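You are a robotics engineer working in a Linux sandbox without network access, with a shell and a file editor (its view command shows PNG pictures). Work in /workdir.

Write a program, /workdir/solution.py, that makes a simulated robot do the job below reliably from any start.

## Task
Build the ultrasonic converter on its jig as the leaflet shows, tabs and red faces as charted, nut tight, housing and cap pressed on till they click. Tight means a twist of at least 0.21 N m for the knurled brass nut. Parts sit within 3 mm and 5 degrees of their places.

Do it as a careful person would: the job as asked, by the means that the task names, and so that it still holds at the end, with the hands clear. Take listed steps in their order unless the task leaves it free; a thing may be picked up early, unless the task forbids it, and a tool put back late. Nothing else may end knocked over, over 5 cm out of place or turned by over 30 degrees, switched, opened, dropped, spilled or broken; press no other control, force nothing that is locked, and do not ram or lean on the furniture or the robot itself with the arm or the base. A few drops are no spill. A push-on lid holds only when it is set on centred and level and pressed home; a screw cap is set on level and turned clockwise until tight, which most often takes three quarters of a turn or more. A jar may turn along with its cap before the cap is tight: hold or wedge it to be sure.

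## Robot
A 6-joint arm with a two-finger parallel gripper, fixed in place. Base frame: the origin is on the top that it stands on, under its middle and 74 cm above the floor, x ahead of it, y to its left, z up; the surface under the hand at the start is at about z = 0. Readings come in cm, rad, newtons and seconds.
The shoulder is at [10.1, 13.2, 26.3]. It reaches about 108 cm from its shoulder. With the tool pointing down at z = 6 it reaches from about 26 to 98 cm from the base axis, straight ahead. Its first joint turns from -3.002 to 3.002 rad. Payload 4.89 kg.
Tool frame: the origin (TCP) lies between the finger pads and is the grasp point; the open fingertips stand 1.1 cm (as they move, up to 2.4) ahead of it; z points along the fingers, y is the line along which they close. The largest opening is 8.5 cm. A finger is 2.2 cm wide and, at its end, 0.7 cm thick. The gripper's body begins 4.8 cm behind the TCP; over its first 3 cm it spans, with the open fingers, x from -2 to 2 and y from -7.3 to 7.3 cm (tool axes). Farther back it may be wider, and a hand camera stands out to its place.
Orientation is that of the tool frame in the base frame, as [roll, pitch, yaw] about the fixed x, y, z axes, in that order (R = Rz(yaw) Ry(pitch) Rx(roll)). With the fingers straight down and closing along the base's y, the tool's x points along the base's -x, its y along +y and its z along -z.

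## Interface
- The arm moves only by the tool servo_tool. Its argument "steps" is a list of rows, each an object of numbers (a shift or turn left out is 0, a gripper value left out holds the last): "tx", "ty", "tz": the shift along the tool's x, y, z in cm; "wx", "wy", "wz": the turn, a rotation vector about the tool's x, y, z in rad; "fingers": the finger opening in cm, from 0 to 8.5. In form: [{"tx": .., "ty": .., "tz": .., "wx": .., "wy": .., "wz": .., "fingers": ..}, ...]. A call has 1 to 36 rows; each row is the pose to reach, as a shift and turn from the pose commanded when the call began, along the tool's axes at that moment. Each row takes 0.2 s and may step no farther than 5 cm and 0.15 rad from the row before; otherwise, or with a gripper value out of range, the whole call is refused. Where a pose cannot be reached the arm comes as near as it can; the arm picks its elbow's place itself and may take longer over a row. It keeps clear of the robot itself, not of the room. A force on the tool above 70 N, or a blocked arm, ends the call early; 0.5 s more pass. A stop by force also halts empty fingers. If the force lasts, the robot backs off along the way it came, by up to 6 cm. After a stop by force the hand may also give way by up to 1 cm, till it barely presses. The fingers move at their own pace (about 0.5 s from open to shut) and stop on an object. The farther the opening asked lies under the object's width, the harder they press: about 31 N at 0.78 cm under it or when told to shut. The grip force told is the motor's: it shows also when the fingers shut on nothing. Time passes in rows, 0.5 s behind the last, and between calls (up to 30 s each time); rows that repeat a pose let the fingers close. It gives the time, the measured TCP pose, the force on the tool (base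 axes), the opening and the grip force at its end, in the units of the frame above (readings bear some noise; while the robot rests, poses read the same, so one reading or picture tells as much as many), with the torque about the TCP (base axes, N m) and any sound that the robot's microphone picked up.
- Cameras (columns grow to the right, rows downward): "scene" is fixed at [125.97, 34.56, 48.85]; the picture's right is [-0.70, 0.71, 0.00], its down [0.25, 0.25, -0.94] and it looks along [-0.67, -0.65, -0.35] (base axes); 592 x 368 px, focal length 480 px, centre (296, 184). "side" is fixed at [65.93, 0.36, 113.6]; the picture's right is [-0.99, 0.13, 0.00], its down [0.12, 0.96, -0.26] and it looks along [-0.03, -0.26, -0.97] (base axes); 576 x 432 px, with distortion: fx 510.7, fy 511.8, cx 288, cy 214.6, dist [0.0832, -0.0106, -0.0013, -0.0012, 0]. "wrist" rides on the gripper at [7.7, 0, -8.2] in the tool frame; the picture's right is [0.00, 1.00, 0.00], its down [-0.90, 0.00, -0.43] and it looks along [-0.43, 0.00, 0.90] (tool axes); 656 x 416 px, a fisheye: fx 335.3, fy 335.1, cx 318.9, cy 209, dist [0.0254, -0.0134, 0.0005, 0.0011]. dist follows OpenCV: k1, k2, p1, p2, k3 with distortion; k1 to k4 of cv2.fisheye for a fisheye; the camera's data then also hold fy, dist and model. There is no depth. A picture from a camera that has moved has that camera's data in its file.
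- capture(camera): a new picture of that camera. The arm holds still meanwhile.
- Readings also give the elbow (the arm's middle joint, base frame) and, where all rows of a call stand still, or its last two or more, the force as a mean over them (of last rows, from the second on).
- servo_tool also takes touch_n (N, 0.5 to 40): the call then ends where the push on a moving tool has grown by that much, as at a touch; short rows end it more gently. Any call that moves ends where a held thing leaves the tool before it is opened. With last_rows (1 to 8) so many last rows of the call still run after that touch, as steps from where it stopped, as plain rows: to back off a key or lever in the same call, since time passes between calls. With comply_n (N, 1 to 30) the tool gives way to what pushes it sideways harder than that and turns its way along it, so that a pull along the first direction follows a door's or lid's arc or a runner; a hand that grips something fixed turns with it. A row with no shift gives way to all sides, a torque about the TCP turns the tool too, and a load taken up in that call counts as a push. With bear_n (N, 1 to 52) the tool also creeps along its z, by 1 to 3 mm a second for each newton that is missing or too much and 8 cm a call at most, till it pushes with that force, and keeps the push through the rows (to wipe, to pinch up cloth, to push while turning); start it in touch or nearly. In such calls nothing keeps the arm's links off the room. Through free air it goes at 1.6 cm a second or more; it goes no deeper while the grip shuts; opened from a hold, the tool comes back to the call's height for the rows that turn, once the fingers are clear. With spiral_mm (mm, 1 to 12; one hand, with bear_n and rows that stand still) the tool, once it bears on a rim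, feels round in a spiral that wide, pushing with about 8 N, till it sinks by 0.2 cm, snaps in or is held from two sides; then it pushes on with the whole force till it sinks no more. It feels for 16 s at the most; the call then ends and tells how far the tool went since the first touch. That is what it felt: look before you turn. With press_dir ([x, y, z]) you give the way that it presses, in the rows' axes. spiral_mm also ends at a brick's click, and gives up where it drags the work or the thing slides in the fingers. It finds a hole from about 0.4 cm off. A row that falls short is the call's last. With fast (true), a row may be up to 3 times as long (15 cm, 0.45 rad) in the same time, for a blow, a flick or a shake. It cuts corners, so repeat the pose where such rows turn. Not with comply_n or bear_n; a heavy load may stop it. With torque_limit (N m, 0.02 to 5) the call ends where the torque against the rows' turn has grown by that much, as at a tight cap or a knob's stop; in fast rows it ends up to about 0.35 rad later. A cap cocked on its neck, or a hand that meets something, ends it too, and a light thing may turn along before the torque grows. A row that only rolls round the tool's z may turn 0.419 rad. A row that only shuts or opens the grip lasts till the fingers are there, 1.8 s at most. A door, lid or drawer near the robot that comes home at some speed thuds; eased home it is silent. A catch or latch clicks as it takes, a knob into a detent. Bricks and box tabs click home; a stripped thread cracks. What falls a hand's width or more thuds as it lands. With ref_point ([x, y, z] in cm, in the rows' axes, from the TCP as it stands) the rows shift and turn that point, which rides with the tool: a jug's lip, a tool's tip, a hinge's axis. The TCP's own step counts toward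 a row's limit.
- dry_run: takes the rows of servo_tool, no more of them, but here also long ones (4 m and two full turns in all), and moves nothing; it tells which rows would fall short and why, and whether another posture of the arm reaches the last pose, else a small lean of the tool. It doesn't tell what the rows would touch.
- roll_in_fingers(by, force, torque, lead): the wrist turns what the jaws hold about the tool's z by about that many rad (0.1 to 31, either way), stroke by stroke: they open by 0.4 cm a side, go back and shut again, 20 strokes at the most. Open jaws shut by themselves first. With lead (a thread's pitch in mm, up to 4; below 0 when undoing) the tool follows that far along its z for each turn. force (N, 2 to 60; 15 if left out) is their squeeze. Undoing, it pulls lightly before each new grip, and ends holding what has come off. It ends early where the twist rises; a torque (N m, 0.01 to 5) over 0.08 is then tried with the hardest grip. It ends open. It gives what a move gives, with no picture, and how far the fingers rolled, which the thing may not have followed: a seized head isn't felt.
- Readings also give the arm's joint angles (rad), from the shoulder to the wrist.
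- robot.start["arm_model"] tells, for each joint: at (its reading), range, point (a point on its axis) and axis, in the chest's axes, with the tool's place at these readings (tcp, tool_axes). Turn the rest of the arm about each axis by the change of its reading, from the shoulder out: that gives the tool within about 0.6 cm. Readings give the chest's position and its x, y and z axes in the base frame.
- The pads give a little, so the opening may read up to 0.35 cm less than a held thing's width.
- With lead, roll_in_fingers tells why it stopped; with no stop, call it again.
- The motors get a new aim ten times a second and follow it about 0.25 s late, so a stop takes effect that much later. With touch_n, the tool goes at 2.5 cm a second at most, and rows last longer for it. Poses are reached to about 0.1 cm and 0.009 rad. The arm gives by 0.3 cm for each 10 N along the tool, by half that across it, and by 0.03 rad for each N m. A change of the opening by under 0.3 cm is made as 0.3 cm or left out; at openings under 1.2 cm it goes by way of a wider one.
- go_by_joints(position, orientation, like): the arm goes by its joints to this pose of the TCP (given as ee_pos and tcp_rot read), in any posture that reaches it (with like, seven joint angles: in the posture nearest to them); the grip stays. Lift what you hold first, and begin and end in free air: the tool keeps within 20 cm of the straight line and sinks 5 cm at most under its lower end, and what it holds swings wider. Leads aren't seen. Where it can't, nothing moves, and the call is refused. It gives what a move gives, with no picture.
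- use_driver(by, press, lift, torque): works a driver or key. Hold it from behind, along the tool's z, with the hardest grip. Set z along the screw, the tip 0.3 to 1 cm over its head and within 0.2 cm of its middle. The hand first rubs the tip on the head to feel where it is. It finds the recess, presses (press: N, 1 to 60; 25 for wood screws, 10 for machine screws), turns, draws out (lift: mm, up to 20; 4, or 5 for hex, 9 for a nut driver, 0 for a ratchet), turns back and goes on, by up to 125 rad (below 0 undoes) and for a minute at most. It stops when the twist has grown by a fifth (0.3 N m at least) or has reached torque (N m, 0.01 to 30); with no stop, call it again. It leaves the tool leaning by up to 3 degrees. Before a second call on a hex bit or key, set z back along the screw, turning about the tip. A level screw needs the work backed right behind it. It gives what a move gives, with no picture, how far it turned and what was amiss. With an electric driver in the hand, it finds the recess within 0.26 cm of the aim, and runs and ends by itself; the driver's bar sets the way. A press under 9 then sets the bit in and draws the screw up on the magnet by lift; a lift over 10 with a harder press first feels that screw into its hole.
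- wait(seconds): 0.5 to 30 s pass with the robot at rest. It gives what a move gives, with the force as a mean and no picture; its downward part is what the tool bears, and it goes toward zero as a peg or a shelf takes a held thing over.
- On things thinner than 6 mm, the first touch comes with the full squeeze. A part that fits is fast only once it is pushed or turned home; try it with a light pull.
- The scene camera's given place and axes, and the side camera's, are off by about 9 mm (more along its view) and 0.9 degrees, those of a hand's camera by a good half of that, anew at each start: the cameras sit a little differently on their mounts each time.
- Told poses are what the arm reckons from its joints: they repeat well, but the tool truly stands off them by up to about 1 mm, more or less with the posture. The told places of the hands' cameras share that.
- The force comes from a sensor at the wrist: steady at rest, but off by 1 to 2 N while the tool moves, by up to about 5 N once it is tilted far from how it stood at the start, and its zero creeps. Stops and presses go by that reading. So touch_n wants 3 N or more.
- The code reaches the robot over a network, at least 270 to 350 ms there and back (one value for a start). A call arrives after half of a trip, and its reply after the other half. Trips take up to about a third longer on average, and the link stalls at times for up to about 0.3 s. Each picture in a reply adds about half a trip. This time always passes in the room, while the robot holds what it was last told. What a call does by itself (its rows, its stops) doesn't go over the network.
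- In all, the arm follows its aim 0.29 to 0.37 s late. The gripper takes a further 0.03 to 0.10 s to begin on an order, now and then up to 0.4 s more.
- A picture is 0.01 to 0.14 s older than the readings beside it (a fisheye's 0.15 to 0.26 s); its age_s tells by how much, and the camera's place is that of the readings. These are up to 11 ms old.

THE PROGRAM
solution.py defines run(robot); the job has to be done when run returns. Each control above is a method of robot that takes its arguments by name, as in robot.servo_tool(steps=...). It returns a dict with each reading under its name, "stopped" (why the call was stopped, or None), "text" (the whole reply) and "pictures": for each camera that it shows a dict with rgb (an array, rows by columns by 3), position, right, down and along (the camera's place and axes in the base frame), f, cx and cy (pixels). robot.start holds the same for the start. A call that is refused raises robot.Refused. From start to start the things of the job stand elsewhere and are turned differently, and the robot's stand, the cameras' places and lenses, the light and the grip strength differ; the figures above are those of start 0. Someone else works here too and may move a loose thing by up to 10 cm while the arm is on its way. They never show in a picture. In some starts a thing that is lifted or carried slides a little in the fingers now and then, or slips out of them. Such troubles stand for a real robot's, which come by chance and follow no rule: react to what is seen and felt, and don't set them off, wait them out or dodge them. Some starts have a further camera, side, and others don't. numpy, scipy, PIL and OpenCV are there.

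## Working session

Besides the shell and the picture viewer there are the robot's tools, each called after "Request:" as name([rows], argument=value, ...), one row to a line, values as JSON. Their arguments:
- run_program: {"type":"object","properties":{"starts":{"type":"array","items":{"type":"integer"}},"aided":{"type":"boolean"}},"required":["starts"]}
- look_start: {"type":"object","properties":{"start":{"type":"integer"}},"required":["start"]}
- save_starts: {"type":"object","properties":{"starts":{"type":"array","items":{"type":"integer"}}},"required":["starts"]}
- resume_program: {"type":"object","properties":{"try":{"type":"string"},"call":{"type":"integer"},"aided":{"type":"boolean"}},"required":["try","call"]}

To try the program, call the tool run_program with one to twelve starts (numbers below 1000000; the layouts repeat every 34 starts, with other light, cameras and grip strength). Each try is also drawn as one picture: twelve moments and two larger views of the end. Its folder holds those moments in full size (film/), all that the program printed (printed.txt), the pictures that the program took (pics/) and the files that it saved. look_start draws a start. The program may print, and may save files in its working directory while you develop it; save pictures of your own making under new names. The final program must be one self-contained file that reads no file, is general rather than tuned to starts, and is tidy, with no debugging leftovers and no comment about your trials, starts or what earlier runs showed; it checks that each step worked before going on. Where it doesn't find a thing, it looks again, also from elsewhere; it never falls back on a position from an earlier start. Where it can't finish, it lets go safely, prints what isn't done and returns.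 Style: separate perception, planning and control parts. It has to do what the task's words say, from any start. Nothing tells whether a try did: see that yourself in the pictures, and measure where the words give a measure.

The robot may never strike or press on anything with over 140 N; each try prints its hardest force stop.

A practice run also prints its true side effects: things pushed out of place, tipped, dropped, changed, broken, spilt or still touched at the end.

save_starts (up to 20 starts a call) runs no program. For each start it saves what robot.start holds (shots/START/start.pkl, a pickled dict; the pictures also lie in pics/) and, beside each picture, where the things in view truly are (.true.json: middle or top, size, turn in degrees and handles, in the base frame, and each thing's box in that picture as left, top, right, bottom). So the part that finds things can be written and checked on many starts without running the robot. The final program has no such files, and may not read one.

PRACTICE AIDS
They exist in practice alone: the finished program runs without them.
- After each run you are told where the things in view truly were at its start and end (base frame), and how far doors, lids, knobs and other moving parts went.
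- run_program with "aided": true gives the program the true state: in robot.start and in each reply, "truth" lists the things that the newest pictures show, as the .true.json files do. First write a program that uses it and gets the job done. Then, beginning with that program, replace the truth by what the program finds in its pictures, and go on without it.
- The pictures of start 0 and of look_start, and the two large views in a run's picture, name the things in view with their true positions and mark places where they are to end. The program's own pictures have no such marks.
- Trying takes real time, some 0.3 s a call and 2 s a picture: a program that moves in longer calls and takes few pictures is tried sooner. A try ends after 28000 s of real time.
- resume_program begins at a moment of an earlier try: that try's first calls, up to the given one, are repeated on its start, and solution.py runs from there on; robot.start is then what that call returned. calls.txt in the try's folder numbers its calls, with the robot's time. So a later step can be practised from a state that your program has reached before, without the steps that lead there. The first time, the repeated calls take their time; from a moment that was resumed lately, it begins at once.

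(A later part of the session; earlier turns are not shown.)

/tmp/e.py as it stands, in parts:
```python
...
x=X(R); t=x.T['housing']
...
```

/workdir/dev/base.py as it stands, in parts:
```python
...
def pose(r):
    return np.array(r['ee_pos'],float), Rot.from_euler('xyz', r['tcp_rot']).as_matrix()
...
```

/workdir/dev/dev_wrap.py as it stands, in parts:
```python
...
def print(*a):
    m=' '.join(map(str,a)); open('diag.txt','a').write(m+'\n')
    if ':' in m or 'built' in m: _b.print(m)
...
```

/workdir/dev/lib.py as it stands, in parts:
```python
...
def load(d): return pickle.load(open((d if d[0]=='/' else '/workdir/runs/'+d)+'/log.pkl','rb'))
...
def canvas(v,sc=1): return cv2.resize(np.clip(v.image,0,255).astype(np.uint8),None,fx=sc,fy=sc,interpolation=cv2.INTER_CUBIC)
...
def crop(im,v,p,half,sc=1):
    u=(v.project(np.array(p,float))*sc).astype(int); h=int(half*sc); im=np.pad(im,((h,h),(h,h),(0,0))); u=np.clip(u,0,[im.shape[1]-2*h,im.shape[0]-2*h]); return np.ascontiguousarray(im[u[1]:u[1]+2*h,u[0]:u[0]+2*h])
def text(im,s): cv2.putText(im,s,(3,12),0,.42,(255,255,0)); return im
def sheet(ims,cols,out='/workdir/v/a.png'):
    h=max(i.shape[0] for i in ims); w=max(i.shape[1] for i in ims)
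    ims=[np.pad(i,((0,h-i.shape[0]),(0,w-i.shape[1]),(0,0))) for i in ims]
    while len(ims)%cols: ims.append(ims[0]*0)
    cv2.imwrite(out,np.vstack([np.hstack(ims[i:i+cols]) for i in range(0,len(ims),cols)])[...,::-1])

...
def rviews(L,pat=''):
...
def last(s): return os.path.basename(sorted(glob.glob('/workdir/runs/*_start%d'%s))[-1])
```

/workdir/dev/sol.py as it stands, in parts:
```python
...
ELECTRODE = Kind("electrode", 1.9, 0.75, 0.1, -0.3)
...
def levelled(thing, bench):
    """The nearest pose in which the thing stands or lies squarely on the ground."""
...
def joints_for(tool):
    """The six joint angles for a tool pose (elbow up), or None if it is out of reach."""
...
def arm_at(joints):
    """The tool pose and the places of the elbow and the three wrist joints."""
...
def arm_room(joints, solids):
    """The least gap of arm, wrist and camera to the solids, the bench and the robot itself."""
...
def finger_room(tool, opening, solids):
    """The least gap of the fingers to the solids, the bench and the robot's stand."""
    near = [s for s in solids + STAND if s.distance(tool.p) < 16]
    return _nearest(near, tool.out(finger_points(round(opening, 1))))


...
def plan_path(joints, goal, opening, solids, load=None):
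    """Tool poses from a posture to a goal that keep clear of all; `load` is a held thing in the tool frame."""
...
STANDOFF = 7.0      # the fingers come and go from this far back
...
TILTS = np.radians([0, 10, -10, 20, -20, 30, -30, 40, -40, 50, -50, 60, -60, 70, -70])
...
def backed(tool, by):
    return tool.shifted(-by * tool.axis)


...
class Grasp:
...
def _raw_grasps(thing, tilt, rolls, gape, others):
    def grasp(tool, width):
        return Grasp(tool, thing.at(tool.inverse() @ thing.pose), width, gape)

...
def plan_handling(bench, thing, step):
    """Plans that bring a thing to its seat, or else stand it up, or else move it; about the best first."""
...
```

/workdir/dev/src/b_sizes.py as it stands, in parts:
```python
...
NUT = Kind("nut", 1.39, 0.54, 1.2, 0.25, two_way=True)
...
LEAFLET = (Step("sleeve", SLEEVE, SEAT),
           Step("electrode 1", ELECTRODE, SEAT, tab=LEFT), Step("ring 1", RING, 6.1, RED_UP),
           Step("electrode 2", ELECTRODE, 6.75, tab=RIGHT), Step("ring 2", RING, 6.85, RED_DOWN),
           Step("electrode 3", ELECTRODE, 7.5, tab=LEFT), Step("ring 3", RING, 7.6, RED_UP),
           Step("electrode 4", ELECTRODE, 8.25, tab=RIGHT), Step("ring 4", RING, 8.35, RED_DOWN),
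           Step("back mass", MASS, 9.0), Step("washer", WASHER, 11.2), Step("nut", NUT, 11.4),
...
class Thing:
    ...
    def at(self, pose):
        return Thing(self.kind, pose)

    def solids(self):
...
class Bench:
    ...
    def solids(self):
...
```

```bash
cd /workdir/dev; cat src/c_view.py src/e_jig.py; cat dev_wrap.py lib.py calls.py ed.py
```

```text
# ----------------------------------------------------------------------------
# Perception: cameras and colours
# ----------------------------------------------------------------------------

BENCH_RGB = np.array([110.0, 132.0, 150.0])


class View:
    """A picture with its camera; colours are balanced on the blue bench top."""

    def __init__(self, picture, mount=None, hand=None, opening=None):
        axes = np.array([picture["right"], picture["down"], picture["along"]], float).T
        u, _, vt = np.linalg.svd(axes)
        self.told = Pose(np.array(picture["position"], float), u @ vt)
        self.focal = np.array([picture["f"], picture.get("fy", picture["f"])], float)
        self.centre = np.array([picture["cx"], picture["cy"]], float)
        self.model, self.dist = picture.get("model"), picture.get("dist")
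        self.hand, self.opening = hand, opening
        self.remount(np.zeros(6) if mount is None else mount)
        self.image = self._balanced(np.asarray(picture["rgb"], np.float32)[..., :3])

    def remount(self, mount):
        """Correct the told place by a shift and a turn in the camera's own axes."""
        self.pose = self.told @ Pose(mount[:3], turn(mount[3:]))

    @staticmethod
    def _balanced(image):
        pixels = cv2.blur(image, (5, 5))[::4, ::4].reshape(-1, 3)
        r, g, b = pixels.T
        tint = (b - r) / (b + r + 10)
        bench = pixels[(tint > 0.06) & (tint < 0.26) & (g > r) & (g < b + 3) & (g > 50)]
        if len(bench) < 200:
            return image
        bench = bench[bench[:, 1] >= np.percentile(bench[:, 1], 30)]
        return image * (BENCH_RGB / np.median(bench, 0)).astype(np.float32)

    def _fisheye(self, theta):
        k, t2 = self.dist, theta * theta
        return 1 + t2 * (k[0] + t2 * (k[1] + t2 * (k[2] + t2 * k[3])))

    def _distort(self, xy):
        k1, k2, p1, p2, k3 = self.dist
        x, y = xy[..., 0], xy[..., 1]
        r2 = np.minimum(x * x + y * y, 2.0)
        gain = 1 + r2 * (k1 + r2 * (k2 + r2 * k3))
        return np.stack([x * gain + 2 * p1 * x * y + p2 * (r2 + 2 * x * x),
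                         y * gain + p1 * (r2 + 2 * y * y) + 2 * p2 * x * y], -1)

    def project(self, points):
        local = self.pose.into(points)
        if self.model == "fisheye":
            r = np.hypot(local[..., 0], local[..., 1]) + 1e-9
            theta = np.arctan2(r, local[..., 2])
            xy = local[..., :2] * (theta * self._fisheye(np.minimum(theta, 1.4)) / r)[..., None]
        else:
            xy = local[..., :2] / np.maximum(local[..., 2:], 1e-3)
            if self.dist is not None:
                xy = self._distort(xy)
        return xy * self.focal + self.centre

    def rays(self, pixels):
        seen = (np.asarray(pixels, float) - self.centre) / self.focal
        if self.model == "fisheye":
            r = np.linalg.norm(seen, axis=-1, keepdims=True) + 1e-9
            theta = r
            for _ in range(6):
                theta = r / self._fisheye(theta)
            local = np.concatenate([seen * np.sin(theta) / r, np.cos(theta)], -1)
        else:
            xy = seen
            for _ in range(0 if self.dist is None else 6):
                xy = xy + seen - self._distort(xy)
            local = np.concatenate([xy, np.ones_like(xy[..., :1])], -1)
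        return unit(local @ self.pose.R.T)

    def on_level(self, pixels, z):
        """Where these pixels' rays meet the level z."""
        rays = self.rays(pixels)
        reach = (z - self.pose.p[2]) / np.minimum(rays[..., 2], -1e-3)
        return self.pose.p + rays * reach[..., None]

    def shows(self, points, margin=0.1):
        """Which points lie in the picture and are not behind the fingers."""
        uv = self.project(points)
        height, width = self.image.shape[:2]
        seen = ((uv > 3) & (uv < [width - 4, height - 4])).all(-1)
        if self.model == "fisheye":
            seen &= np.linalg.norm((uv - self.centre) / self.focal, axis=-1) < 1.05
        if self.hand is not None:
            eye, ends = self.hand.into(self.pose.p), self.hand.into(points)
            for low, high in finger_boxes(self.opening):
                seen &= ~crosses_box(eye, ends, low - margin, high + margin)
        return seen

    def is_near(self, points):
        """Which points are near enough for small things to be made out."""
        return np.linalg.norm(points - self.pose.p, axis=-1) < 58

    def sample(self, pixels, blur=cv2.INTER_LINEAR):
        """Colours at an array of pixel positions."""
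        flat = np.asarray(pixels, np.float32).reshape(-1, 2)
        rows = -(-len(flat) // 1024)
        grid = np.resize(flat, (rows, 1024, 2))
        colours = cv2.remap(self.image, grid, None, blur, borderMode=cv2.BORDER_REPLICATE)
        return colours.reshape(-1, 3)[:len(flat)].reshape(np.shape(pixels)[:-1] + (3,))

    def colours(self, points):
        return self.sample(self.project(points))

    @cached_property
    def edge_maps(self):
        """How clear an edge is at each pixel (0 to 1), for eight directions across it."""
        smooth = cv2.GaussianBlur(self.image, (0, 0), 0.8)
        down, right = np.gradient(smooth, axis=(0, 1))
        slopes = [np.linalg.norm(np.cos(a) * right + np.sin(a) * down, axis=-1) for a in np.arange(8) * np.pi / 8]
        slopes = np.array(slopes, np.float32) / (smooth.mean(-1) + 60)
        return np.maximum(slopes - np.roll(slopes, 4, 0), 0) / (slopes + 0.05)


def ramp(value, zero, one):
    return np.clip((value - zero) / (one - zero), 0, 1)


def blueness(c):
    return (c[..., 2] - c[..., 0]) / (c[..., 2] + c[..., 0] + 15)


def is_bench(c):
    return ramp(blueness(c), 0.06, 0.11) * ramp(c[..., 1], 30, 45)


def is_green(c):
    return ramp((c[..., 1] - np.maximum(c[..., 0], c[..., 2])) / (c[..., 1] + 15), 0.03, 0.12)


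def hue(c):
    """For a warm colour: 0 at red, 1 at yellow."""
    return (c[..., 1] - c[..., 2]) / np.maximum(c[..., 0] - c[..., 2], 1)


def is_red(c):
    return ramp((c[..., 0] - c[..., 1]) / (c[..., 0] + 15), 0.15, 0.35) * ramp(hue(c), 0.29, 0.18)


def is_copper(c):
    return ramp(-blueness(c), 0.08, 0.2) * ramp(hue(c), 0.18, 0.28) * ramp(hue(c), 0.65, 0.52)


def is_coppery(c):
    """Copper in any light; in deep shade it is as red as paint."""
    return ramp(-blueness(c), 0.08, 0.2) * ramp(hue(c), 0.08, 0.2)


def is_brass(c):
    return ramp(-blueness(c), 0.15, 0.3) * ramp(hue(c), 0.48, 0.58)


def is_neutral(c):
    return (1 - is_bench(c)) * ramp((largest(c) + largest(-c)) / (largest(c) + 15), 0.35, 0.22)


def is_white(c):
    return is_neutral(c) * ramp(largest(c), 95, 135)


def is_dark(c):
    return is_neutral(c) * ramp(largest(c), 150, 115)


def is_black(c):
    return is_neutral(c) * ramp(largest(c), 105, 80)


# ----------------------------------------------------------------------------
# Perception: the jig
# ----------------------------------------------------------------------------

def _jig_patches():
    """Points on and around the jig, with the colour that each should have and its weight."""
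    along, across = np.linspace(4.1, 7.2, 5), np.array([-0.95, -0.75, 0.75, 0.95])
    plate = grid([-7, -5.5, -4, 4, 5.5, 7], [-3.2, -2.2, 2.2, 3.2], PLATE[2])
    wall = np.linspace(-2.5, 2.5, 4)
    block = np.vstack([grid(wall, [-3.3, 3.3], [2.0, 3.4]), grid([-3.3, 3.3], wall, [2.0, 3.4]),
                       grid([-2.8, 2.8], [-2.8, 2.8], 4.2)])
    bench = np.vstack([grid(np.linspace(-8, 8, 7), [-8.5, 8.5], 0), grid([-10.5, 10.5], [-4, 0, 4], 0)])
    return [(grid(-along, across, PLATE[2]), is_green, 1.0), (grid(along, across, PLATE[2]), is_red, 1.0),
            (plate, is_neutral, 1.0), (block, lambda c: 1 - is_bench(c), 0.5), (bench, is_bench, 1.0)]


def jig_likeness(view, places):
    """How much the picture looks like the jig (0 to 1) for each row of x, y, yaw."""
    cos, sin = np.cos(places[:, 2:]), np.sin(places[:, 2:])
    to_eye = view.pose.p[:2] - places[:, :2]
    eyes = np.stack([cos * to_eye[:, :1] + sin * to_eye[:, 1:], cos * to_eye[:, 1:] - sin * to_eye[:, :1],
                     np.full_like(cos, view.pose.p[2])], -1)
    total, weights = 0.0, 0.0
    for local, test, weight in _jig_patches():
        x, y, z = local.T
        points = np.stack([places[:, :1] + cos * x - sin * y, places[:, 1:2] + sin * x + cos * y,
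                           z + 0 * cos], -1)
        clear = ~crosses_box(eyes, local, np.array([-3.25, -3.25, 0]), np.array(BLOCK))
        if test in (is_green, is_red):
            clear &= ~crosses_box(eyes, local, np.array([-2.2, -2.2, 0]), np.array([2.2, 2.2, 6]))
        match = test(view.colours(points)) * view.shows(points) * clear
        total = total + weight * (match.sum(1) + 0.6) / (clear.sum(1) + 2)
        weights += weight
    return total / weights


def spot_jig(view):
    """Rough places of the jig in one picture, as (likeness, pose), the best first."""
    smooth = cv2.blur(view.image, (2, 2))
    yaws = np.radians(np.arange(0, 360, 10))
    starts = []
    for test, side in ((is_green, 1), (is_red, -1)):
        _, _, stats, middles = cv2.connectedComponentsWithStats((test(smooth) > 0.5).astype(np.uint8))
        for area, middle in sorted(zip(stats[1:, 4], middles[1:]), key=lambda s: -s[0])[:25]:
            label = view.on_level(middle, PLATE[2])
            if area >= 4 and 20 < np.hypot(*label[:2]) < 105:
                places = np.c_[(label + side * 5.7 * heading(yaws))[:, :2], yaws]
                scores = jig_likeness(view, places)
                starts.append((scores.max(), places[scores.argmax()]))
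    moves = grid([-1, 0, 1], [-1, 0, 1], [-0.1, 0, 0.1])
    found = []
    for _, place in sorted(starts, key=lambda s: -s[0])[:4]:
        for size in (1.0, 1.0, 0.5, 0.5, 0.25, 0.25):
            scores = jig_likeness(view, place + size * moves)
            place = place + size * moves[scores > scores.max() - 0.004].mean(0)
        found.append((float(scores.max()), Pose.level([place[0], place[1], 0], place[2])))
    return sorted(found, key=lambda f: -f[0])


def jig_outline(eye):
    """The jig's edges in its own frame, as an eye at this place sees them."""
    near, far, side = LABEL
    edges = [_rectangle((-x, -y), (x, y), z, 14) for x, y, z in (PLATE, BLOCK)]
    for way in (1, -1):
        corners = [(way * x, y, PLATE[2]) for x, y in ((near, side), (far, side), (far, -side), (near, -side))]
        edges += [_stroke(a, b, 10) for a, b in zip(corners, corners[1:])]
    edges += [_circle(radius, z, 40) for radius, z in STEPS]
    edges += [_circle(BOLT_TIP_RADIUS, BOLT_TOP, 20), _flanks(BOLT_RADIUS, SEAT + 0.5, BOLT_TOP - 0.4, eye, 22)]
    edges = np.vstack(edges)
    return edges[in_sight(eye, edges[:, :3], jig_solids(Pose(np.zeros(3)))[:-1]
                          + [Cylinder.between(Pose(np.zeros(3)), BOLT_TIP_RADIUS, 0, BOLT_TOP)], -0.02)]


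def calibrate(views):
    """The jig's pose and the hand camera's true mount from views all round the jig, or None."""
    marks = np.vstack([grid([-7, 7], [-5, 5], PLATE[2]), [[0, 0, SEAT]]])
    sightings = []
    for view in views:
        for _, rough in spot_jig(view)[:1]:
            fit = fit_edges([view], jig_outline, slide(view, jig_outline, rough, 10),
                            (1, 1, 1, 0.02, 0.02, 0.1), (8, 6, 4, 3, 2, 1.5))
            if fit.support > 0.45:
                sightings.append((view, view.project(fit.pose.out(marks)), fit.pose))
    if len(sightings) < 3:
        return None

    def misfit(values):
        jig, mount = Pose.level([values[0], values[1], 0], values[2]), values[3:]
        for view, _, _ in sightings:
            view.remount(mount)
        return np.concatenate([(view.project(jig.out(marks)) - pixels).ravel() for view, pixels, _ in sightings]
                              + [mount / MOUNT_SPREAD])

    first = sightings[0][2]
    values = least_squares(misfit, np.r_[first.p[:2], first.yaw, np.zeros(6)], loss="soft_l1").x
    misfit(values)
    return fit_edges([view for view, _, _ in sightings], jig_outline, Pose.level([values[0], values[1], 0], values[2]),
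                     (1, 1, 0.03, 0.001, 0.001, 0.1), (4, 3, 2, 1.5, 1.5), mount=values[3:])



# ---- dev harness
import pickle, traceback, time as _time, sys as _sys
np.set_printoptions(precision=2,suppress=True,linewidth=200)
class Rec:
    def __init__(s,robot):
        s.r=robot; s.start=robot.start; s.Refused=robot.Refused; s.log=[('start',{},dict(robot.start),'')]; s.states=[]
    def __getattr__(s,name):
        f=getattr(s.r,name)
        def call(**kw):
            fr=_sys._getframe(1); names=[]; step=''; B=None
            while fr:
                if fr.f_code.co_name=='run': break
                names.append(fr.f_code.co_name)
                if fr.f_code.co_name=='do': step=fr.f_locals['step'].name
                if isinstance(fr.f_locals.get('self'),Scout): B=fr.f_locals['self']
                fr=fr.f_back
            tag=step+':'+'/'.join(n for n in names[::-1] if n not in('do','follow','picture','<genexpr>','<listcomp>'))
            r=f(**kw); d=dict(r)
            if name!='capture': d.pop('truth',None); d.pop('pictures',None)
            elif B is not None: d['state']=_freeze(B)
            s.log.append((name,kw,d,tag)); return r
        return call
    def save(s): pickle.dump(s.log,open('log.pkl','wb'))
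def _plain(x):
    if isinstance(x,Kind): return ('Kind',x.name)
    if hasattr(x,'__dataclass_fields__'): return (type(x).__name__,{k:_plain(getattr(x,k)) for k in x.__dataclass_fields__})
    if isinstance(x,list): return [_plain(y) for y in x]
    return x.copy() if isinstance(x,np.ndarray) else x
def _freeze(B): return {k:_plain(v) for k,v in vars(B).items() if k not in('hand','report')}
import builtins as _b
def print(*a):
    m=' '.join(map(str,a)); open('diag.txt','a').write(m+'\n')
    if ':' in m or 'built' in m: _b.print(m)
_run=run
def run(robot):
    R=Rec(robot)
    try: _run(R)
    except BaseException: traceback.print_exc(file=_sys.stdout)
    finally: R.save()
from sol import *
import pickle,time,glob,os,sys
np.set_printoptions(precision=2,suppress=True,linewidth=200)
KINDS={'white insulating sleeve':SLEEVE,'copper electrode':ELECTRODE,'piezo ring':RING,'steel back mass':MASS,'thick washer':WASHER,'knurled brass nut':NUT,'black converter housing':HOUSING,'red dust cap':CAP}
def load(d): return pickle.load(open((d if d[0]=='/' else '/workdir/runs/'+d)+'/log.pkl','rb'))
def views(L,tag=None,mount=None):
    out=[]; s=L[0][2]
    for i,(n,k,d,t) in enumerate(L):
        if 'ee_pos' in d: s=d
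        if n=='capture' and 'wrist' in d['pictures'] and (tag is None or t.startswith(tag)):
            v=View(d['pictures']['wrist'],mount,Pose(np.array(s['ee_pos']),Rotation.from_euler('xyz',s['tcp_rot']).as_matrix()),s['grip_width'])
            v.truth=d.get('truth',[]); v.tag=t; v.index=i; v.raw=d['pictures']['wrist']['rgb']; out.append(v)
    return out
def canvas(v,sc=1): return cv2.resize(np.clip(v.image,0,255).astype(np.uint8),None,fx=sc,fy=sc,interpolation=cv2.INTER_CUBIC)
def dots(im,v,P,sc=1,col=(255,255,0),r=10):
    for u in v.project(P): cv2.circle(im,tuple(np.round(((np.clip(u,-99,999)+.5)*sc-.5)*16).astype(int)),r,col,-1,cv2.LINE_AA,4)
    return im
def draw(im,v,outline,pose,sc=1,col=(255,255,0)):
    P=pose.out(outline(pose.into(v.pose.p))[:,:3]); return dots(im,v,P[v.shows(P)],sc,col)
def crop(im,v,p,half,sc=1):
    u=(v.project(np.array(p,float))*sc).astype(int); h=int(half*sc); im=np.pad(im,((h,h),(h,h),(0,0))); u=np.clip(u,0,[im.shape[1]-2*h,im.shape[0]-2*h]); return np.ascontiguousarray(im[u[1]:u[1]+2*h,u[0]:u[0]+2*h])
def text(im,s): cv2.putText(im,s,(3,12),0,.42,(255,255,0)); return im
def sheet(ims,cols,out='/workdir/v/a.png'):
    h=max(i.shape[0] for i in ims); w=max(i.shape[1] for i in ims)
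    ims=[np.pad(i,((0,h-i.shape[0]),(0,w-i.shape[1]),(0,0))) for i in ims]
    while len(ims)%cols: ims.append(ims[0]*0)
    cv2.imwrite(out,np.vstack([np.hstack(ims[i:i+cols]) for i in range(0,len(ims),cols)])[...,::-1])

def cached(s):
    fn='/workdir/dev/cache/%s.pkl'%s
    name='013_start%d'%s if isinstance(s,int) else s
    L=load(name); V=views(L)
    if not os.path.exists(fn):
        os.makedirs('/workdir/dev/cache',exist_ok=True)
        f=calibrate([v for v in V if v.tag=='jig'][-5:]); pickle.dump((f.pose.p,f.pose.R,f.mount),open(fn,'wb'))
    p,R,m=pickle.load(open(fn,'rb'))
    for v in V: v.remount(m)
    T={}
    for v in V:
        for x in v.truth: T[(x['name'],tuple(x['centre']))]=x
    return Pose(p,R),V,list(T.values())
STARTS=[0,1,3,4,5,6,7,8,9,10,11]
M0=np.array([0.02,-0.21,0.44,-0.011,0.006,-0.002])
def old(run):
    out=[]
    for r in pickle.load(open('/workdir/runs/%s_start0/log.pkl'%run,'rb')):
        if 'wrist' not in r['pictures']: continue
        s=r['state']; v=View(r['pictures']['wrist'],M0,Pose(np.array(s['ee_pos']),Rotation.from_euler('xyz',s['tcp_rot']).as_matrix()),s['grip_width']); v.tag=r['tag']; v.truth=r.get('truth',[]); out.append(v)
    return out
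def true_thing(x):
    K=KINDS[x['name']]; c=np.array(x['centre'],float); yaw=np.radians(x['yaw'])
    if K is HOUSING and x['tilt']==90:
        a=heading(yaw); return Thing(K,Pose(np.r_[(c-0.65*a)[:2],2.85],np.stack([-UP,np.cross(a,-UP),a],1)))
    if K is ELECTRODE: c=c-0.25*heading(yaw)
    c[2]=x['foot_top_z'][0]+K.height/2
    return Thing(K,Pose(c,turn(yaw*UP)@turn([np.radians(x['tilt']),0,0])))

import sol as _sol
ALLK={k.name:k for k in KINDS.values()}
def thaw(x):
    if isinstance(x,tuple) and len(x)==2 and x[0]=='Kind': return ALLK[x[1]]
    if isinstance(x,tuple) and len(x)==2 and isinstance(x[1],dict):
        C=getattr(_sol,x[0]); return C(**{k:thaw(v) for k,v in x[1].items() if k in C.__dataclass_fields__})
    if isinstance(x,list): return [thaw(y) for y in x]
    return x
def rviews(L,pat=''):
    import re
    out=[]
    for v in views(L):
        if re.search(pat,v.tag):
            st={k:thaw(x) for k,x in L[v.index][2].get('state',{}).items()}
            v.st=st; v.bench=st.get('bench'); v.grasp=st.get('grasp')
            if st.get('mount') is not None: v.remount(st['mount'])
            out.append(v)
    return out
def last(s): return os.path.basename(sorted(glob.glob('/workdir/runs/*_start%d'%s))[-1])
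from lib import *
import re
L=load(sys.argv[1] if '_' in sys.argv[1] else last(int(sys.argv[1]))); pat=sys.argv[2] if len(sys.argv)>2 else ''
lo,hi=(map(int,sys.argv[3].split('-')) if len(sys.argv)>3 else (0,9999))
for i,(n,k,d,t) in enumerate(L):
    if re.search(pat,t) and lo<=i<=hi:
        st=[s for s in LEAFLET if t.startswith(s.name+':')]
        t=re.sub(r'/straight|/look$|fetch/|look_at/|_','',t.split(':')[1])[-28:]
        if n=='capture':
            T=[x for x in d.get('truth',[]) if st and KINDS.get(x['name']) is st[0].kind]; T.sort(key=lambda x:np.linalg.norm(np.array(x['centre'])-P))
            print(i,t,'PIC',*[(x['centre'],int(x['yaw']),x['tilt']) for x in T[:2] if np.linalg.norm(np.array(x['centre'])-P)<30]); continue
        P=np.array(d['ee_pos']); R=Rotation.from_euler('xyz',d['tcp_rot']).as_matrix()
        print(i,t,P,'t%d'%np.degrees(np.arccos(-R[2,2])),'Fz',d['contact_force'][2],'w',d['grip_width'],int(d['grip_force']),(d.get('stopped') or '')[8:50],d.get('heard') or '')
        continue
    if 'ee_pos' in d: P=np.array(d['ee_pos'])
def sub(fn,old,new,cnt=1):
    s=open('/workdir/dev/src/'+fn).read(); assert old in s,(fn,old); open('/workdir/dev/src/'+fn,'w').write(s.replace(old,new,cnt))
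def between(fn,start,end,new):
    s=open('/workdir/dev/src/'+fn).read(); i=s.index(start); j=s.index(end,i+1) if end else len(s); open('/workdir/dev/src/'+fn,'w').write(s[:i]+new+s[j:])
```

```bash
cd /workdir/dev; ls ../runs | tail -15; for s in 2 4; do echo == $s; cat ../runs/016_start$s/diag.txt | tail -12; python calls.py $s '^housing' | cut -c1-170 | head -90; done
```

```text
013_start9
014_start0
015_start0
016_start1
016_start10
016_start11
016_start12
016_start2
016_start3
016_start4
016_start5
016_start6
016_start7
016_start8
016_start9
== 2
electrode 4 0.66 0.91 [0.02 0.01 0.01] [0.06 8.02]
electrode 4 0.65 0.91 [0.02 0.01 0.01] [0.04 7.71]
electrode 4 0.68 0.91 [0.01 0.01 0.  ] [0.05 7.81]
electrode 4 0.72 0.85 [-0.02  0.04 -0.01] [ 0.06 -0.13]
ring 4: it slipped out of the fingers
ring 4 0.73 1.00 [-0.03  0.06  0.01] [0.1 0. ]
back mass 0.77 1.00 [-0.01  0.04 -0.24] [ 3.05 -0.03]
back mass 0.60 1.00 [-0.04  0.03 -0.11] [ 0.09 -0.  ]
washer 0.79 1.00 [ 0.03 -0.01 -0.03] [0.06 0.  ]
nut 0.70 1.00 [ 0.03 -0.01 -0.06] [ 0.01 -0.  ]
housing: it slipped out of the fingers
Stopped at the housing: there is no way to a free spot. Not done: housing, cap.
346 approach/travel [ 29.34 -88.39   9.95] t9 Fz -0.3 w 7.24 0  
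347 approach PIC ([30.4, -88.9, 2.9], -21, 90)
348 take [ 29.79 -88.63   5.49] t9 Fz 0.2 w 7.24 0  
349 take [ 30.22 -88.93   3.08] t10 Fz 0.4 w 7.24 0  
350 take/fingers [ 30.21 -88.94   3.09] t10 Fz 0.7 w 5.67 25  
351 take PIC ([30.4, -89.0, 2.9], 69, 90)
352 take [ 29.27 -88.5    9.97] t9 Fz -1.4 w 5.67 25  
353 park/travel [ 16.36 -71.22   6.71] t5 Fz -0.5 w 4.79 0 in row 21: the held thing left the tool; t 
354 riseclear/shift [ 16.34 -71.22  17.54] t5 Fz -0.6 w 4.79 0  
355 choose/search/travel [ 15.33 -70.55  24.16] t0 Fz -0.3 w 8.5 0  
356 choose/search/look PIC ([18.8, -73.5, 2.8], 45, 90)
357 rch/takestock/examine/travel [ 19.98 -75.11  18.62] t0 Fz -0.3 w 8.5 0  
358 earch/takestock/examine/look PIC ([18.8, -73.5, 2.8], 45, 90)
359 rch/takestock/examine/travel [ 20.31 -73.4   18.72] t0 Fz -0.2 w 8.5 0  
360 earch/takestock/examine/look PIC ([18.8, -73.5, 2.8], 45, 90)
361 rch/takestock/examine/travel [ 19.94 -75.03  18.61] t0 Fz -0.4 w 8.5 0  
362 earch/takestock/examine/look PIC ([18.8, -73.5, 2.8], 45, 90)
363 approach/travel [ 15.52 -70.29   8.9 ] t29 Fz 0.8 w 7.21 0  
364 approach PIC ([18.8, -73.5, 2.8], 45, 90)
365 take [ 17.46 -72.17   4.9 ] t29 Fz 0.9 w 7.21 0  
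366 take [ 18.4  -73.11   2.75] t30 Fz 0.4 w 7.21 0  
367 take/fingers [ 18.39 -73.11   2.75] t30 Fz 0.9 w 5.49 20  
368 take PIC ([18.8, -73.5, 2.8], 45, 90)
369 take [ 16.36 -71.17   9.02] t29 Fz -0.5 w 5.49 20  
== 4
electrode 3 0.80 0.81 [ 0.07 -0.03 -0.03] [0.07 2.81]
electrode 3 0.77 0.90 [ 0.08 -0.03 -0.04] [0.06 2.64]
electrode 3 0.76 0.92 [ 0.07 -0.01 -0.02] [0.06 2.59]
electrode 3 0.83 0.87 [ 0.07 -0.03 -0.02] [ 0.09 -1.12]
ring 3 0.69 1.00 [-0.08  0.02  0.01] [3.91 0.8 ]
ring 3 0.74 1.00 [-0.11  0.02  0.01] [ 0.06 -0.  ]
electrode 4 0.71 0.80 [-0.03  0.01 -0.  ] [ 0.1  -1.71]
ring 4 0.69 1.00 [-0.12 -0.01 -0.  ] [ 0.04 -0.  ]
back mass 0.65 1.00 [ 0.02  0.01 -0.06] [0.18 0.  ]
washer 0.80 1.00 [-0.02  0.01 -0.05] [0.05 0.  ]
nut 0.75 1.00 [ 0.01  0.03 -0.02] [0.07 0.  ]
Stopped at the housing: the hand can't get at it. Not done: housing, cap.
460 approach/travel [ 12.21 -81.73   9.69] t20 Fz 0.3 w 7.25 0  
461 approach PIC ([13.9, -79.1, 2.9], -120, 90)
462 take [ 13.05 -80.24   5.47] t20 Fz 0.9 w 7.25 0  
463 take [ 13.55 -79.65   3.21] t20 Fz 0.6 w 7.25 0  
464 take/fingers [ 13.54 -79.66   3.25] t19 Fz 0.5 w 5.68 39  
465 take PIC ([13.9, -79.1, 2.9], -32, 90)
466 take [ 12.62 -81.16   9.77] t20 Fz -1.7 w 5.68 39  
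467 park/travel [  9.44 -59.78  13.36] t63 Fz -0.6 w 5.68 39  
468 park/travel [  9.29 -57.23   9.07] t70 Fz 0.5 w 5.68 38  
469 park/checkload PIC ([9.5, -56.9, 8.4], -120, 0)
470 park [  9.38 -57.25   6.83] t67 Fz 0.2 w 5.68 39  
471 park [  9.29 -57.34   5.98] t67 Fz 1.5 w 5.68 39 in row 14: the force on the tool changed b 
472 park/shift [  9.3  -57.3    6.07] t67 Fz -0.3 w 5.68 39  
473 park/letgo/fingers [  9.3  -57.3    6.06] t67 Fz 0.9 w 7.17 0  
474 park [  6.07 -62.86   8.72] t67 Fz 0.9 w 7.17 0  
```

```bash
cd /workdir/dev; cat > e1.py <<'EOF'
from lib import *
def endstate(run):
    L=load(run); v=rviews(L)[-1]; last=[x for x in L if 'ee_pos' in x[2]]
    d=last[-2][2]   # before stand clear
    return L,v,np.delete(d['joint angles'],2),d
if __name__=='__main__':
    L,v,q,d=endstate('016_start4')
    B=v.bench; print(B.jig.p,np.degrees(B.jig.yaw),[(c.p,np.degrees(c.yaw)) for c in B.cards],[b.p for b in B.boards])
    th=levelled(v.grasp.load.at(v.hand@v.grasp.load.pose),B); th.pose.p[:2]=[9.4,-57.1]
    B.loose.append(th); print(th.pose.p, q, d['ee_pos'])
    step=LEAFLET[12]
    for k,p in enumerate(islice(plan_handling(B,th,step),8)):
        g=backed(p.grasp.tool,STANDOFF)
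        print(k,p.parking is None,g.p,joints_for(g),plan_path(q,g,p.grasp.opening,B.solids()) is not None)
    t=arm_at(q)[0]; print('room at start',finger_room(t,7.2,B.solids()),arm_room(q,B.solids()))
EOF
python e1.py; for s in 8 9; do echo == $s; cat ../runs/016_start$s/diag.txt | tail -4; done; python calls.py 8 '^nut' | cut -c1-170 | head -40;  python calls.py 9 '^electrode 1' | cut -c1-170 | head -70
```

```text
[ 27.48 -53.9   -0.03] -90.03720573439762 [(array([ 47.34, -34.14,   0.  ]), np.float64(-94.93097353087425)), (array([ 48.05, -81.94,   0.  ]), np.float64(-83.45316067413174))] [array([ 31.68, -75.1 ,   0.  ]), array([ 27.49, -29.53,   0.  ])]
[  9.4 -57.1   4.5] [-1.87  1.27  0.6   0.7   1.36  0.09] [6.07, -62.86, 8.72]
0 True [  9.4  -57.1   14.36] [-1.75  0.41  1.91  2.32  1.57  0.01] False
1 True [  9.4  -57.1   14.36] [-1.75  0.41  1.91  2.32  1.57 -0.25] False
2 True [  9.4  -57.1   14.36] [-1.75  0.41  1.91  2.32  1.57  0.27] False
3 True [  9.4  -57.1   14.36] [-1.75  0.41  1.91  2.32  1.57 -0.51] False
4 True [  9.4  -57.1   14.36] [-1.75  0.41  1.91  2.32  1.57  0.53] False
5 True [  9.4  -57.1   14.36] [-1.75  0.41  1.91  2.32  1.57 -0.77] False
6 True [  9.4  -57.1   14.36] [-1.75  0.41  1.91  2.32  1.57  0.8 ] False
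7 True [  9.4  -57.1   14.36] [-1.75  0.41  1.91  2.32  1.57 -1.04] False
room at start 3.1326857299649595 6.2826361405336035
== 8
ring 4 0.75 1.00 [ 0.    0.04 -0.  ] [0.1 0. ]
back mass 0.67 1.00 [-0.08  0.05 -0.07] [ 0.09 -0.  ]
washer 0.72 1.00 [-0.05 -0.05 -0.05] [ 0.07 -0.  ]
Stopped at the nut: the hand can't get at it. Not done: nut, housing, cap.
== 9
electrode 2 0.76 0.66 [0.12 0.02 0.  ] [ 0.05 10.68]
electrode 2 0.77 0.91 [0.11 0.02 0.  ] [0.04 0.96]
ring 2 0.67 1.00 [-0.06 -0.06  0.01] [ 0.07 -0.  ]
Stopped at the electrode 3: the hand can't get at it. Not done: electrode 3, ring 3, electrode 4, ring 4, back mass, washer, nut, housing, cap.
47 approach/travel [ 35.48 -83.36  11.02] t0 Fz -0.1 w 5.31 0  
48 approach PIC ([35.4, -83.3, 2.6], 145, 0) ([40.3, -79.8, 2.6], -58, 0)
49 take [ 35.38 -83.43   6.45] t0 Fz 0.1 w 5.31 0  
50 take [ 35.47 -83.5    3.97] t0 Fz -0.3 w 5.31 0  
51 take/fingers [ 35.46 -83.51   3.98] t0 Fz -0.2 w 3.69 20  
52 take PIC ([35.3, -83.4, 2.7], 144, 3) ([40.3, -79.8, 2.6], -58, 0)
53 take [ 35.39 -83.34  10.96] t0 Fz -0.6 w 3.15 0 in row 7: the held thing left the tool; th 
54 riseclear/shift [ 35.41 -83.36  17.52] t0 Fz -0.4 w 3.15 0  
55 choose/search/travel [ 34.76 -83.72  24.19] t0 Fz -0.3 w 8.52 0  
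56 choose/search/look PIC ([35.4, -82.0, 2.5], 143, 25) ([40.3, -79.8, 2.6], -58, 0)
57 rch/takestock/examine/travel [ 37.51 -83.04  14.15] t0 Fz -0.9 w 8.52 0  
58 earch/takestock/examine/look PIC ([35.4, -82.0, 2.5], 143, 25) ([40.3, -79.8, 2.6], -58, 0)
59 rch/takestock/examine/travel [ 35.89 -80.08  14.17] t0 Fz -0.9 w 8.52 0  
60 earch/takestock/examine/look PIC ([35.4, -82.0, 2.5], 143, 25) ([40.3, -79.8, 2.6], -58, 0)
61 rch/takestock/examine/travel [ 37.55 -83.02  14.11] t0 Fz -0.3 w 8.52 0  
62 earch/takestock/examine/look PIC ([35.4, -82.0, 2.5], 143, 25) ([40.3, -79.8, 2.6], -58, 0)
63 approach/travel [ 39.41 -80.67  11.8 ] t0 Fz -0.4 w 5.31 0  
64 approach/travel [ 39.93 -79.56  10.95] t0 Fz 0.0 w 5.31 0  
65 approach PIC ([40.3, -79.8, 2.6], -58, 0) ([35.4, -82.0, 2.5], 143, 25)
66 take [ 40.03 -79.55   6.49] t0 Fz -0.3 w 5.31 0  
67 take [ 40.03 -79.59   3.95] t0 Fz -0.1 w 5.31 0  
68 take/fingers [ 40.03 -79.59   3.96] t0 Fz 0.0 w 3.81 20  
69 take PIC ([40.3, -79.9, 2.7], -58, 3) ([35.4, -82.0, 2.5], 144, 25)
70 take [ 40.16 -79.5   10.98] t0 Fz -0.9 w 3.81 20  
71 aim/travel [ 27.32 -53.86  17.51] t0 Fz -0.3 w 3.81 20  
72 aim [ 27.34 -53.89  15.97] t0 Fz -0.2 w 3.81 20  
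73 aim/checkload PIC ([27.3, -53.7, 14.7], 90, 3) ([34.2, -72.4, 2.6], -38, 0)
74 stack/threadon [ 27.53 -53.99  15.19] t1 Fz 0.0 w 3.81 20  
75 stack/threadon/feeldown [ 27.5  -53.98  14.45] t1 Fz 0.4 w 3.81 19  
76 stack/threadon [ 27.45 -54.03  11.19] t1 Fz -0.3 w 3.81 20  
77 stack/threadon/feeldown [ 27.51 -53.99  10.3 ] t1 Fz -0.2 w 3.81 20  
78 stack/threadon/feeldown [ 27.51 -53.99   8.35] t1 Fz -0.4 w 3.81 20  
79 stack PIC ([27.5, -53.7, 7.1], 90, 2) ([34.2, -72.4, 2.6], -38, 0)
80 stack/letgo/fingers [ 27.51 -54.     8.35] t1 Fz -0.3 w 5.28 0  
81 riseclear/shift [ 27.5  -53.96  17.5 ] t1 Fz -0.5 w 5.28 0  
82 ishome PIC ([27.5, -53.8, 6.6], 89, 0) ([34.2, -72.4, 2.6], -38, 0)
83 ishome/travel [ 27.41 -56.47  17.21] t0 Fz 0.0 w 8.49 0  
84 ishome/look PIC ([27.5, -53.8, 6.6], 89, 0) ([34.2, -72.4, 2.6], -38, 0)
```

```bash
cd /workdir/dev; cat ../runs/016_start9/diag.txt; python calls.py 9 '^electrode [23]' | cut -c1-170 | head -120
```

```text
sleeve 0.80 1.00 [ 0.01 -0.02 -0.  ] [0.1 0. ]
electrode 1: it slipped out of the fingers
electrode 1 0.80 0.98 [-0.04 -0.05 -0.03] [ 0.13 -0.83]
ring 1 0.69 1.00 [-0.09  0.01 -0.01] [ 0.08 -0.  ]
electrode 2 0.74 0.87 [ 0.01 -0.03 -0.02] [ 0.08 -7.13]
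electrode 2 0.79 0.89 [ 0.01 -0.02 -0.05] [ 0.06 -7.27]
electrode 2 0.79 0.85 [ 0.01 -0.01 -0.06] [ 0.08 -7.02]
electrode 2 0.76 0.66 [0.12 0.02 0.  ] [ 0.05 10.68]
electrode 2 0.77 0.91 [0.11 0.02 0.  ] [0.04 0.96]
ring 2 0.67 1.00 [-0.06 -0.06  0.01] [ 0.07 -0.  ]
Stopped at the electrode 3: the hand can't get at it. Not done: electrode 3, ring 3, electrode 4, ring 4, back mass, washer, nut, housing, cap.
106 approach/travel [ 33.9  -72.14  10.96] t0 Fz 0.0 w 5.31 0  
107 approach PIC ([34.2, -72.4, 2.6], -38, 0) ([29.3, -75.8, 2.6], 118, 0)
108 take [ 33.91 -72.12   6.39] t0 Fz -0.1 w 5.31 0  
109 take [ 33.91 -72.14   4.09] t0 Fz -0.2 w 5.31 0  
110 take/fingers [ 33.91 -72.14   4.05] t0 Fz -0.2 w 3.27 0  
111 take/fingers [ 33.91 -72.14   4.05] t0 Fz -0.4 w 5.28 0  
112 take [ 33.91 -72.13  11.  ] t0 Fz -0.6 w 5.28 0  
113 choose/search/travel [ 33.76 -71.92  24.16] t0 Fz -0.8 w 8.52 0  
114 choose/search/look PIC ([34.2, -73.7, 2.5], -41, 24) ([29.3, -75.8, 2.6], 118, 0)
115 rch/takestock/examine/travel [ 31.5  -73.17  14.06] t0 Fz -0.1 w 8.52 0  
116 earch/takestock/examine/look PIC ([34.2, -73.7, 2.5], -41, 24) ([29.3, -75.8, 2.6], 118, 0)
117 rch/takestock/examine/travel [ 34.1  -75.44  14.03] t0 Fz -0.9 w 8.52 0  
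118 earch/takestock/examine/look PIC ([34.2, -73.7, 2.5], -41, 24) ([29.3, -75.8, 2.6], 118, 0)
119 rch/takestock/examine/travel [ 31.5  -73.15  14.08] t0 Fz -0.3 w 8.52 0  
120 earch/takestock/examine/look PIC ([34.2, -73.7, 2.5], -41, 24) ([29.3, -75.8, 2.6], 118, 0)
121 approach/travel [ 29.27 -75.94  10.97] t0 Fz -0.6 w 5.31 0  
122 approach PIC ([29.3, -75.8, 2.6], 118, 0) ([34.2, -73.7, 2.5], -41, 24)
123 take [ 29.22 -75.94   6.45] t0 Fz 0.1 w 5.31 0  
124 take [ 29.29 -76.     3.98] t0 Fz -0.6 w 5.31 0  
125 take/fingers [ 29.3  -76.     3.99] t0 Fz -0.3 w 3.63 21  
126 take PIC ([29.2, -75.8, 2.7], 116, 2) ([34.2, -73.7, 2.5], -41, 24)
127 take [ 29.31 -76.    10.92] t0 Fz -1.2 w 3.63 19  
128 aim/travel [ 27.4  -53.83  17.49] t0 Fz 0.3 w 3.63 20  
129 aim [ 27.39 -53.87  15.98] t0 Fz -0.2 w 3.63 19  
130 aim/checkload PIC ([27.4, -54.2, 14.7], -91, 2) ([27.5, -53.7, 6.6], 89, 0)
131 stack/threadon [ 27.44 -53.92  15.27] t0 Fz -0.4 w 3.63 20  
132 stack/threadon/feeldown [ 27.38 -53.97  14.51] t0 Fz -0.2 w 3.63 20  
133 stack/threadon [ 27.41 -53.91  11.22] t0 Fz -0.2 w 3.63 19  
134 stack/threadon/feeldown [ 27.39 -53.88  10.33] t0 Fz -0.5 w 3.51 20  
135 stack/threadon/feeldown [ 27.4  -53.89   9.13] t0 Fz -0.6 w 3.51 20  
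136 stack PIC ([27.4, -54.2, 7.8], -96, 3) ([27.5, -53.7, 6.6], 89, 0)
137 stack/letgo/fingers [ 27.4  -53.9    9.13] t0 Fz 0.0 w 5.31 0  
138 riseclear/shift [ 27.38 -53.86  17.49] t0 Fz -0.9 w 5.31 0  
139 ishome PIC ([27.5, -54.2, 7.3], -97, 0) ([27.5, -53.7, 6.6], 89, 0)
140 ishome/travel [ 28.63 -51.68  17.97] t0 Fz 0.0 w 8.52 0  
141 ishome/look PIC ([27.5, -54.2, 7.3], -97, 0) ([27.5, -53.7, 6.6], 89, 0)
142 ishome/travel [ 26.38 -55.52  17.98] t0 Fz -0.8 w 8.52 0  
143 ishome/travel [ 26.06 -56.1   17.95] t0 Fz -0.6 w 8.52 0  
144 ishome/look PIC ([27.5, -54.2, 7.3], -97, 0) ([27.5, -53.7, 6.6], 89, 0)
145 ishome/travel [ 28.7  -56.11  17.96] t0 Fz -0.1 w 8.52 0  
146 ishome/look PIC ([27.5, -54.2, 7.3], -97, 0) ([27.5, -53.7, 6.6], 89, 0)
147 approach/travel [ 27.02 -56.42  16.41] t0 Fz -0.4 w 2.55 0  
148 take [ 27.03 -56.45  11.94] t0 Fz -0.3 w 2.52 0  
149 take [ 27.05 -56.42   9.41] t0 Fz -0.7 w 2.52 0  
150 take/fingers [ 27.05 -56.42   9.4 ] t0 Fz -0.7 w 0.99 27  
151 take PIC ([27.4, -54.2, 7.4], -98, 0) ([27.5, -53.7, 6.6], 89, 0)
152 take [ 27.08 -56.41  22.19] t0 Fz -1.0 w 0.99 26  
153 aim/travel [ 27.35 -56.46  18.2 ] t0 Fz 0.1 w 0.99 27  
154 aim [ 27.43 -56.42  16.76] t0 Fz -0.7 w 0.99 26  
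155 aim/checkload PIC ([27.5, -54.2, 14.7], -91, 0) ([27.5, -53.7, 6.6], 89, 0)
156 stack/threadon [ 27.47 -56.52  15.96] t0 Fz -0.4 w 0.99 27  
157 stack/threadon/feeldown [ 27.48 -56.57  15.23] t0 Fz -0.4 w 0.99 27  
158 stack/threadon [ 27.5  -56.58  11.86] t0 Fz -0.7 w 0.99 27  
159 stack/threadon/feeldown [ 27.47 -56.54  11.16] t0 Fz -0.5 w 0.99 27  
160 stack/threadon/feeldown [ 27.49 -56.59   9.38] t0 Fz -0.3 w 0.99 26  
161 stack PIC ([27.5, -54.4, 7.4], -89, 2) ([27.5, -53.7, 6.6], 89, 0)
162 stack/letgo/fingers [ 27.5  -56.58   9.38] t0 Fz -0.9 w 2.49 0  
163 riseclear/shift [ 27.51 -56.57  17.52] t0 Fz -1.1 w 2.49 0  
164 ishome PIC ([27.5, -54.4, 7.3], -89, 0) ([27.5, -53.7, 6.6], 89, 0)
165 ishome/travel [ 28.62 -51.7   18.  ] t0 Fz -0.4 w 8.52 0  
166 ishome/look PIC ([27.5, -54.4, 7.3], -89, 0) ([27.5, -53.7, 6.6], 89, 0)
167 ishome/travel [ 26.32 -55.52  18.  ] t0 Fz -0.4 w 8.52 0  
168 ishome/travel [ 26.11 -56.06  17.96] t0 Fz -0.6 w 8.52 0  
169 ishome/look PIC ([27.5, -54.4, 7.3], -89, 0) ([27.5, -53.7, 6.6], 89, 0)
```

```bash
cd /workdir/dev; cat > e2.py <<'EOF'
from e1 import *
L,v,q,d=endstate('016_start8')
B=v.bench; print(B.jig.p,np.degrees(B.jig.yaw),[(c.p,np.degrees(c.yaw)) for c in B.cards],[b.p for b in B.boards])
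th=[t for t in B.loose if t.kind is NUT][0]; print(th.pose.p,q,d['ee_pos'])
step=LEAFLET[11]
for k,p in enumerate(islice(plan_handling(B,th,step),8)):
    g=backed(p.grasp.tool,STANDOFF)
    print(k,p.parking is None,g.p,np.degrees(p.grasp.slant),joints_for(g),plan_path(q,g,p.grasp.opening,B.solids()) is not None, finger_room(g,p.grasp.opening,B.solids()),arm_room(joints_for(g),B.solids()))
L,v,q,d=endstate('016_start9')
B=v.bench
for t in B.loose: print(t.kind.name,t.pose.p,np.degrees([t.lean,t.pose.yaw]))
print([b.p for b in B.boards]); print([p.pose.p for p in B.pegs])
EOF
python e2.py
```

```text
[ 17.43 -53.94   0.  ] -89.52516749356738 [(array([ 34.76, -78.97,   0.  ]), np.float64(-99.81181019474471)), (array([ 41.45, -30.37,   0.  ]), np.float64(-90.27024858157219))] [array([ 17.16, -75.38,   0.  ]), array([ 22.96, -32.66,   0.  ])]
[ -1.25 -24.76   0.6 ] [-1.61  0.29  1.82  2.12  1.57 -0.04] [17.5, -56.45, 22.55]
cap [  7.7  -84.46   0.77] [ 0. -0.]
washer [ 21.34 -36.71   2.13] [0. 0.]
piezo ring [ 23.71 -23.55   2.32] [0.01 0.  ]
nut [ 36.73 -21.34   0.6 ] [ 0. -0.]
piezo ring [ 17.9  -25.22   2.33] [0.01 0.  ]
back mass [35.4  -8.04  1.1 ] [ 0. -0.]
housing [ 28.09 -99.58   2.85] [89.99  8.94]
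electrode [ 35.4  -82.27   2.03] [ 23.73 141.95]
electrode [ 33.86 -73.19   2.01] [ 24.25 -43.  ]
[array([ 34.58, -77.77,   0.  ]), array([ 22.52, -30.08,   0.  ])]
[array([ 35.34, -83.39,   1.52]), array([ 21.34, -36.71,   1.52]), array([ 39.96, -79.57,   1.52]), array([ 19.62, -30.97,   1.52]), array([ 33.85, -72.15,   1.52]), array([ 23.71, -23.55,   1.52]), array([ 29.23, -75.93,   1.52]), array([ 25.39, -29.25,   1.52]), array([ 17.9 , -25.22,   1.52]), array([ 27.09, -35.08,   1.52])]
```

```bash
cd /workdir/dev; cat > e3.py <<'EOF'
from e1 import *
from sol import _raw_grasps
from collections import Counter
def why(B,th,rolls=(0.0,)):
    rest=replace(B,loose=[t for t in B.loose if t is not th]); others=rest.solids()
    for tilt in TILTS:
        C=Counter()
        for g in _raw_grasps(th,tilt,rolls,0.7,others):
            tool=g.tool; st=[tool,backed(tool,3),backed(tool,STANDOFF),*g.way_out]
            if not all(joints_for(p) is not None for p in st): C['ik']+=1
            elif finger_room(tool,g.opening,th.solids())<=0.05: C['self']+=1
            elif finger_room(tool,g.width,others)<=0.03: C['closed']+=1
            elif not all(finger_room(p,g.opening,others)>=0.05 for p in st): C['fingers']+=1
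            elif not all(arm_room(joints_for(p),others)>=1 for p in st): C['arm %.1f'%min(arm_room(joints_for(p),others) for p in st)]+=1
            else: C['ok']+=1
        print(round(np.degrees(tilt)),dict(C))
if __name__=='__main__':
    L,v,q,d=endstate('016_start8'); B=v.bench
    th=[t for t in B.loose if t.kind is NUT][0]; why(B,th)
    for t in B.loose: print(t.kind.name,t.pose.p)
    L,v,q,d=endstate('016_start9'); B=v.bench
    for th in B.loose:
        if th.kind is ELECTRODE: print(th.pose.p,th.pose.axis); why(B,th)
EOF
python e3.py
```

```text
0 {'ik': 24}
10 {'ik': 24}
-10 {'ik': 24}
20 {'ik': 16, 'self': 5, 'arm -8.4': 1, 'arm -7.1': 1, 'arm -5.7': 1}
-20 {'ik': 19, 'self': 2, 'arm -8.4': 1, 'arm -7.1': 1, 'arm -5.7': 1}
30 {'self': 6, 'arm -7.3': 2, 'arm -5.5': 1, 'arm -3.8': 1, 'arm -2.4': 1, 'ik': 13}
-30 {'ik': 17, 'self': 3, 'arm -7.3': 1, 'arm -5.5': 1, 'arm -3.8': 1, 'arm -2.4': 1}
40 {'self': 6, 'arm -8.0': 1, 'arm -6.6': 1, 'arm -4.6': 1, 'arm -3.1': 1, 'arm -1.6': 1, 'ik': 13}
-40 {'ik': 18, 'self': 3, 'arm -4.6': 1, 'arm -3.1': 1, 'arm -1.6': 1}
50 {'self': 5, 'arm -7.9': 1, 'arm -9.1': 1, 'arm -7.1': 1, 'arm -4.7': 1, 'arm -2.5': 1, 'arm -0.5': 1, 'ok': 1, 'ik': 12}
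-50 {'ik': 18, 'arm -4.7': 1, 'arm -2.5': 1, 'arm -0.5': 1, 'arm -0.1': 1, 'self': 2}
60 {'ik': 12, 'self': 3, 'fingers': 2, 'arm -6.5': 1, 'arm -6.6': 1, 'arm -5.3': 1, 'arm -3.1': 1, 'arm -0.8': 1, 'ok': 2}
-60 {'self': 2, 'ik': 18, 'arm -2.5': 3, 'fingers': 1}
70 {'ik': 14, 'fingers': 1, 'arm -3.5': 1, 'arm -2.6': 2, 'arm -1.7': 1, 'arm -1.0': 4, 'arm -3.2': 1}
-70 {'ik': 22, 'arm -4.9': 2}
cap [ -1.98 -84.55   0.77]
nut [ -1.25 -24.76   0.6 ]
housing [ 15.82 -93.25   2.85]
[ 35.4  -82.27   2.03] [-0.   -0.4  -0.92]
0 {'ik': 1, 'ok': 1}
10 {'ik': 1, 'ok': 2}
-10 {'ik': 1, 'ok': 1, 'arm 0.8': 1}
20 {'ik': 1, 'ok': 2}
-20 {'ik': 1, 'ok': 1, 'arm -2.2': 1}
30 {'ik': 3}
-30 {'ik': 2, 'arm -4.5': 1}
40 {'ik': 3}
-40 {'ik': 2, 'arm -6.8': 1}
50 {'ik': 2, 'arm -6.4': 1}
-50 {'ik': 1, 'arm -7.9': 1, 'arm -6.4': 1}
60 {'ik': 2}
-60 {'ik': 1, 'closed': 1}
70 {'ik': 1}
-70 {'ik': 1}
[ 33.86 -73.19   2.01] [ 0.02  0.41 -0.91]
0 {'ik': 2}
10 {'ik': 2}
-10 {'ok': 1, 'ik': 1}
20 {'ik': 2, 'ok': 1}
-20 {'ok': 2, 'ik': 1}
30 {'ik': 2, 'ok': 1}
-30 {'ok': 2, 'ik': 1}
40 {'ik': 2, 'ok': 1}
-40 {'ok': 2, 'ik': 1}
50 {'ik': 3}
-50 {'ok': 1, 'ik': 2}
60 {'ik': 2}
-60 {'arm -0.0': 1, 'ik': 1}
70 {'ik': 1}
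-70 {'arm -1.1': 1}
```

```bash
cd /workdir/dev; cat > e4.py <<'EOF'
from lib import *
L=load('016_start9'); V=rviews(L,'^electrode [12]')
ims=[]
for v in V:
    if v.index in (48,52,56,58,60,107,114,116):
        p=[35.4,-82.5,2.2] if v.index<100 else [34.2,-73,2.2]
        ims.append(text(crop(canvas(v,2),v,p,80,2),str(v.index)))
sheet(ims,4)
EOF
python e4.py
```

```text
(no output)
```

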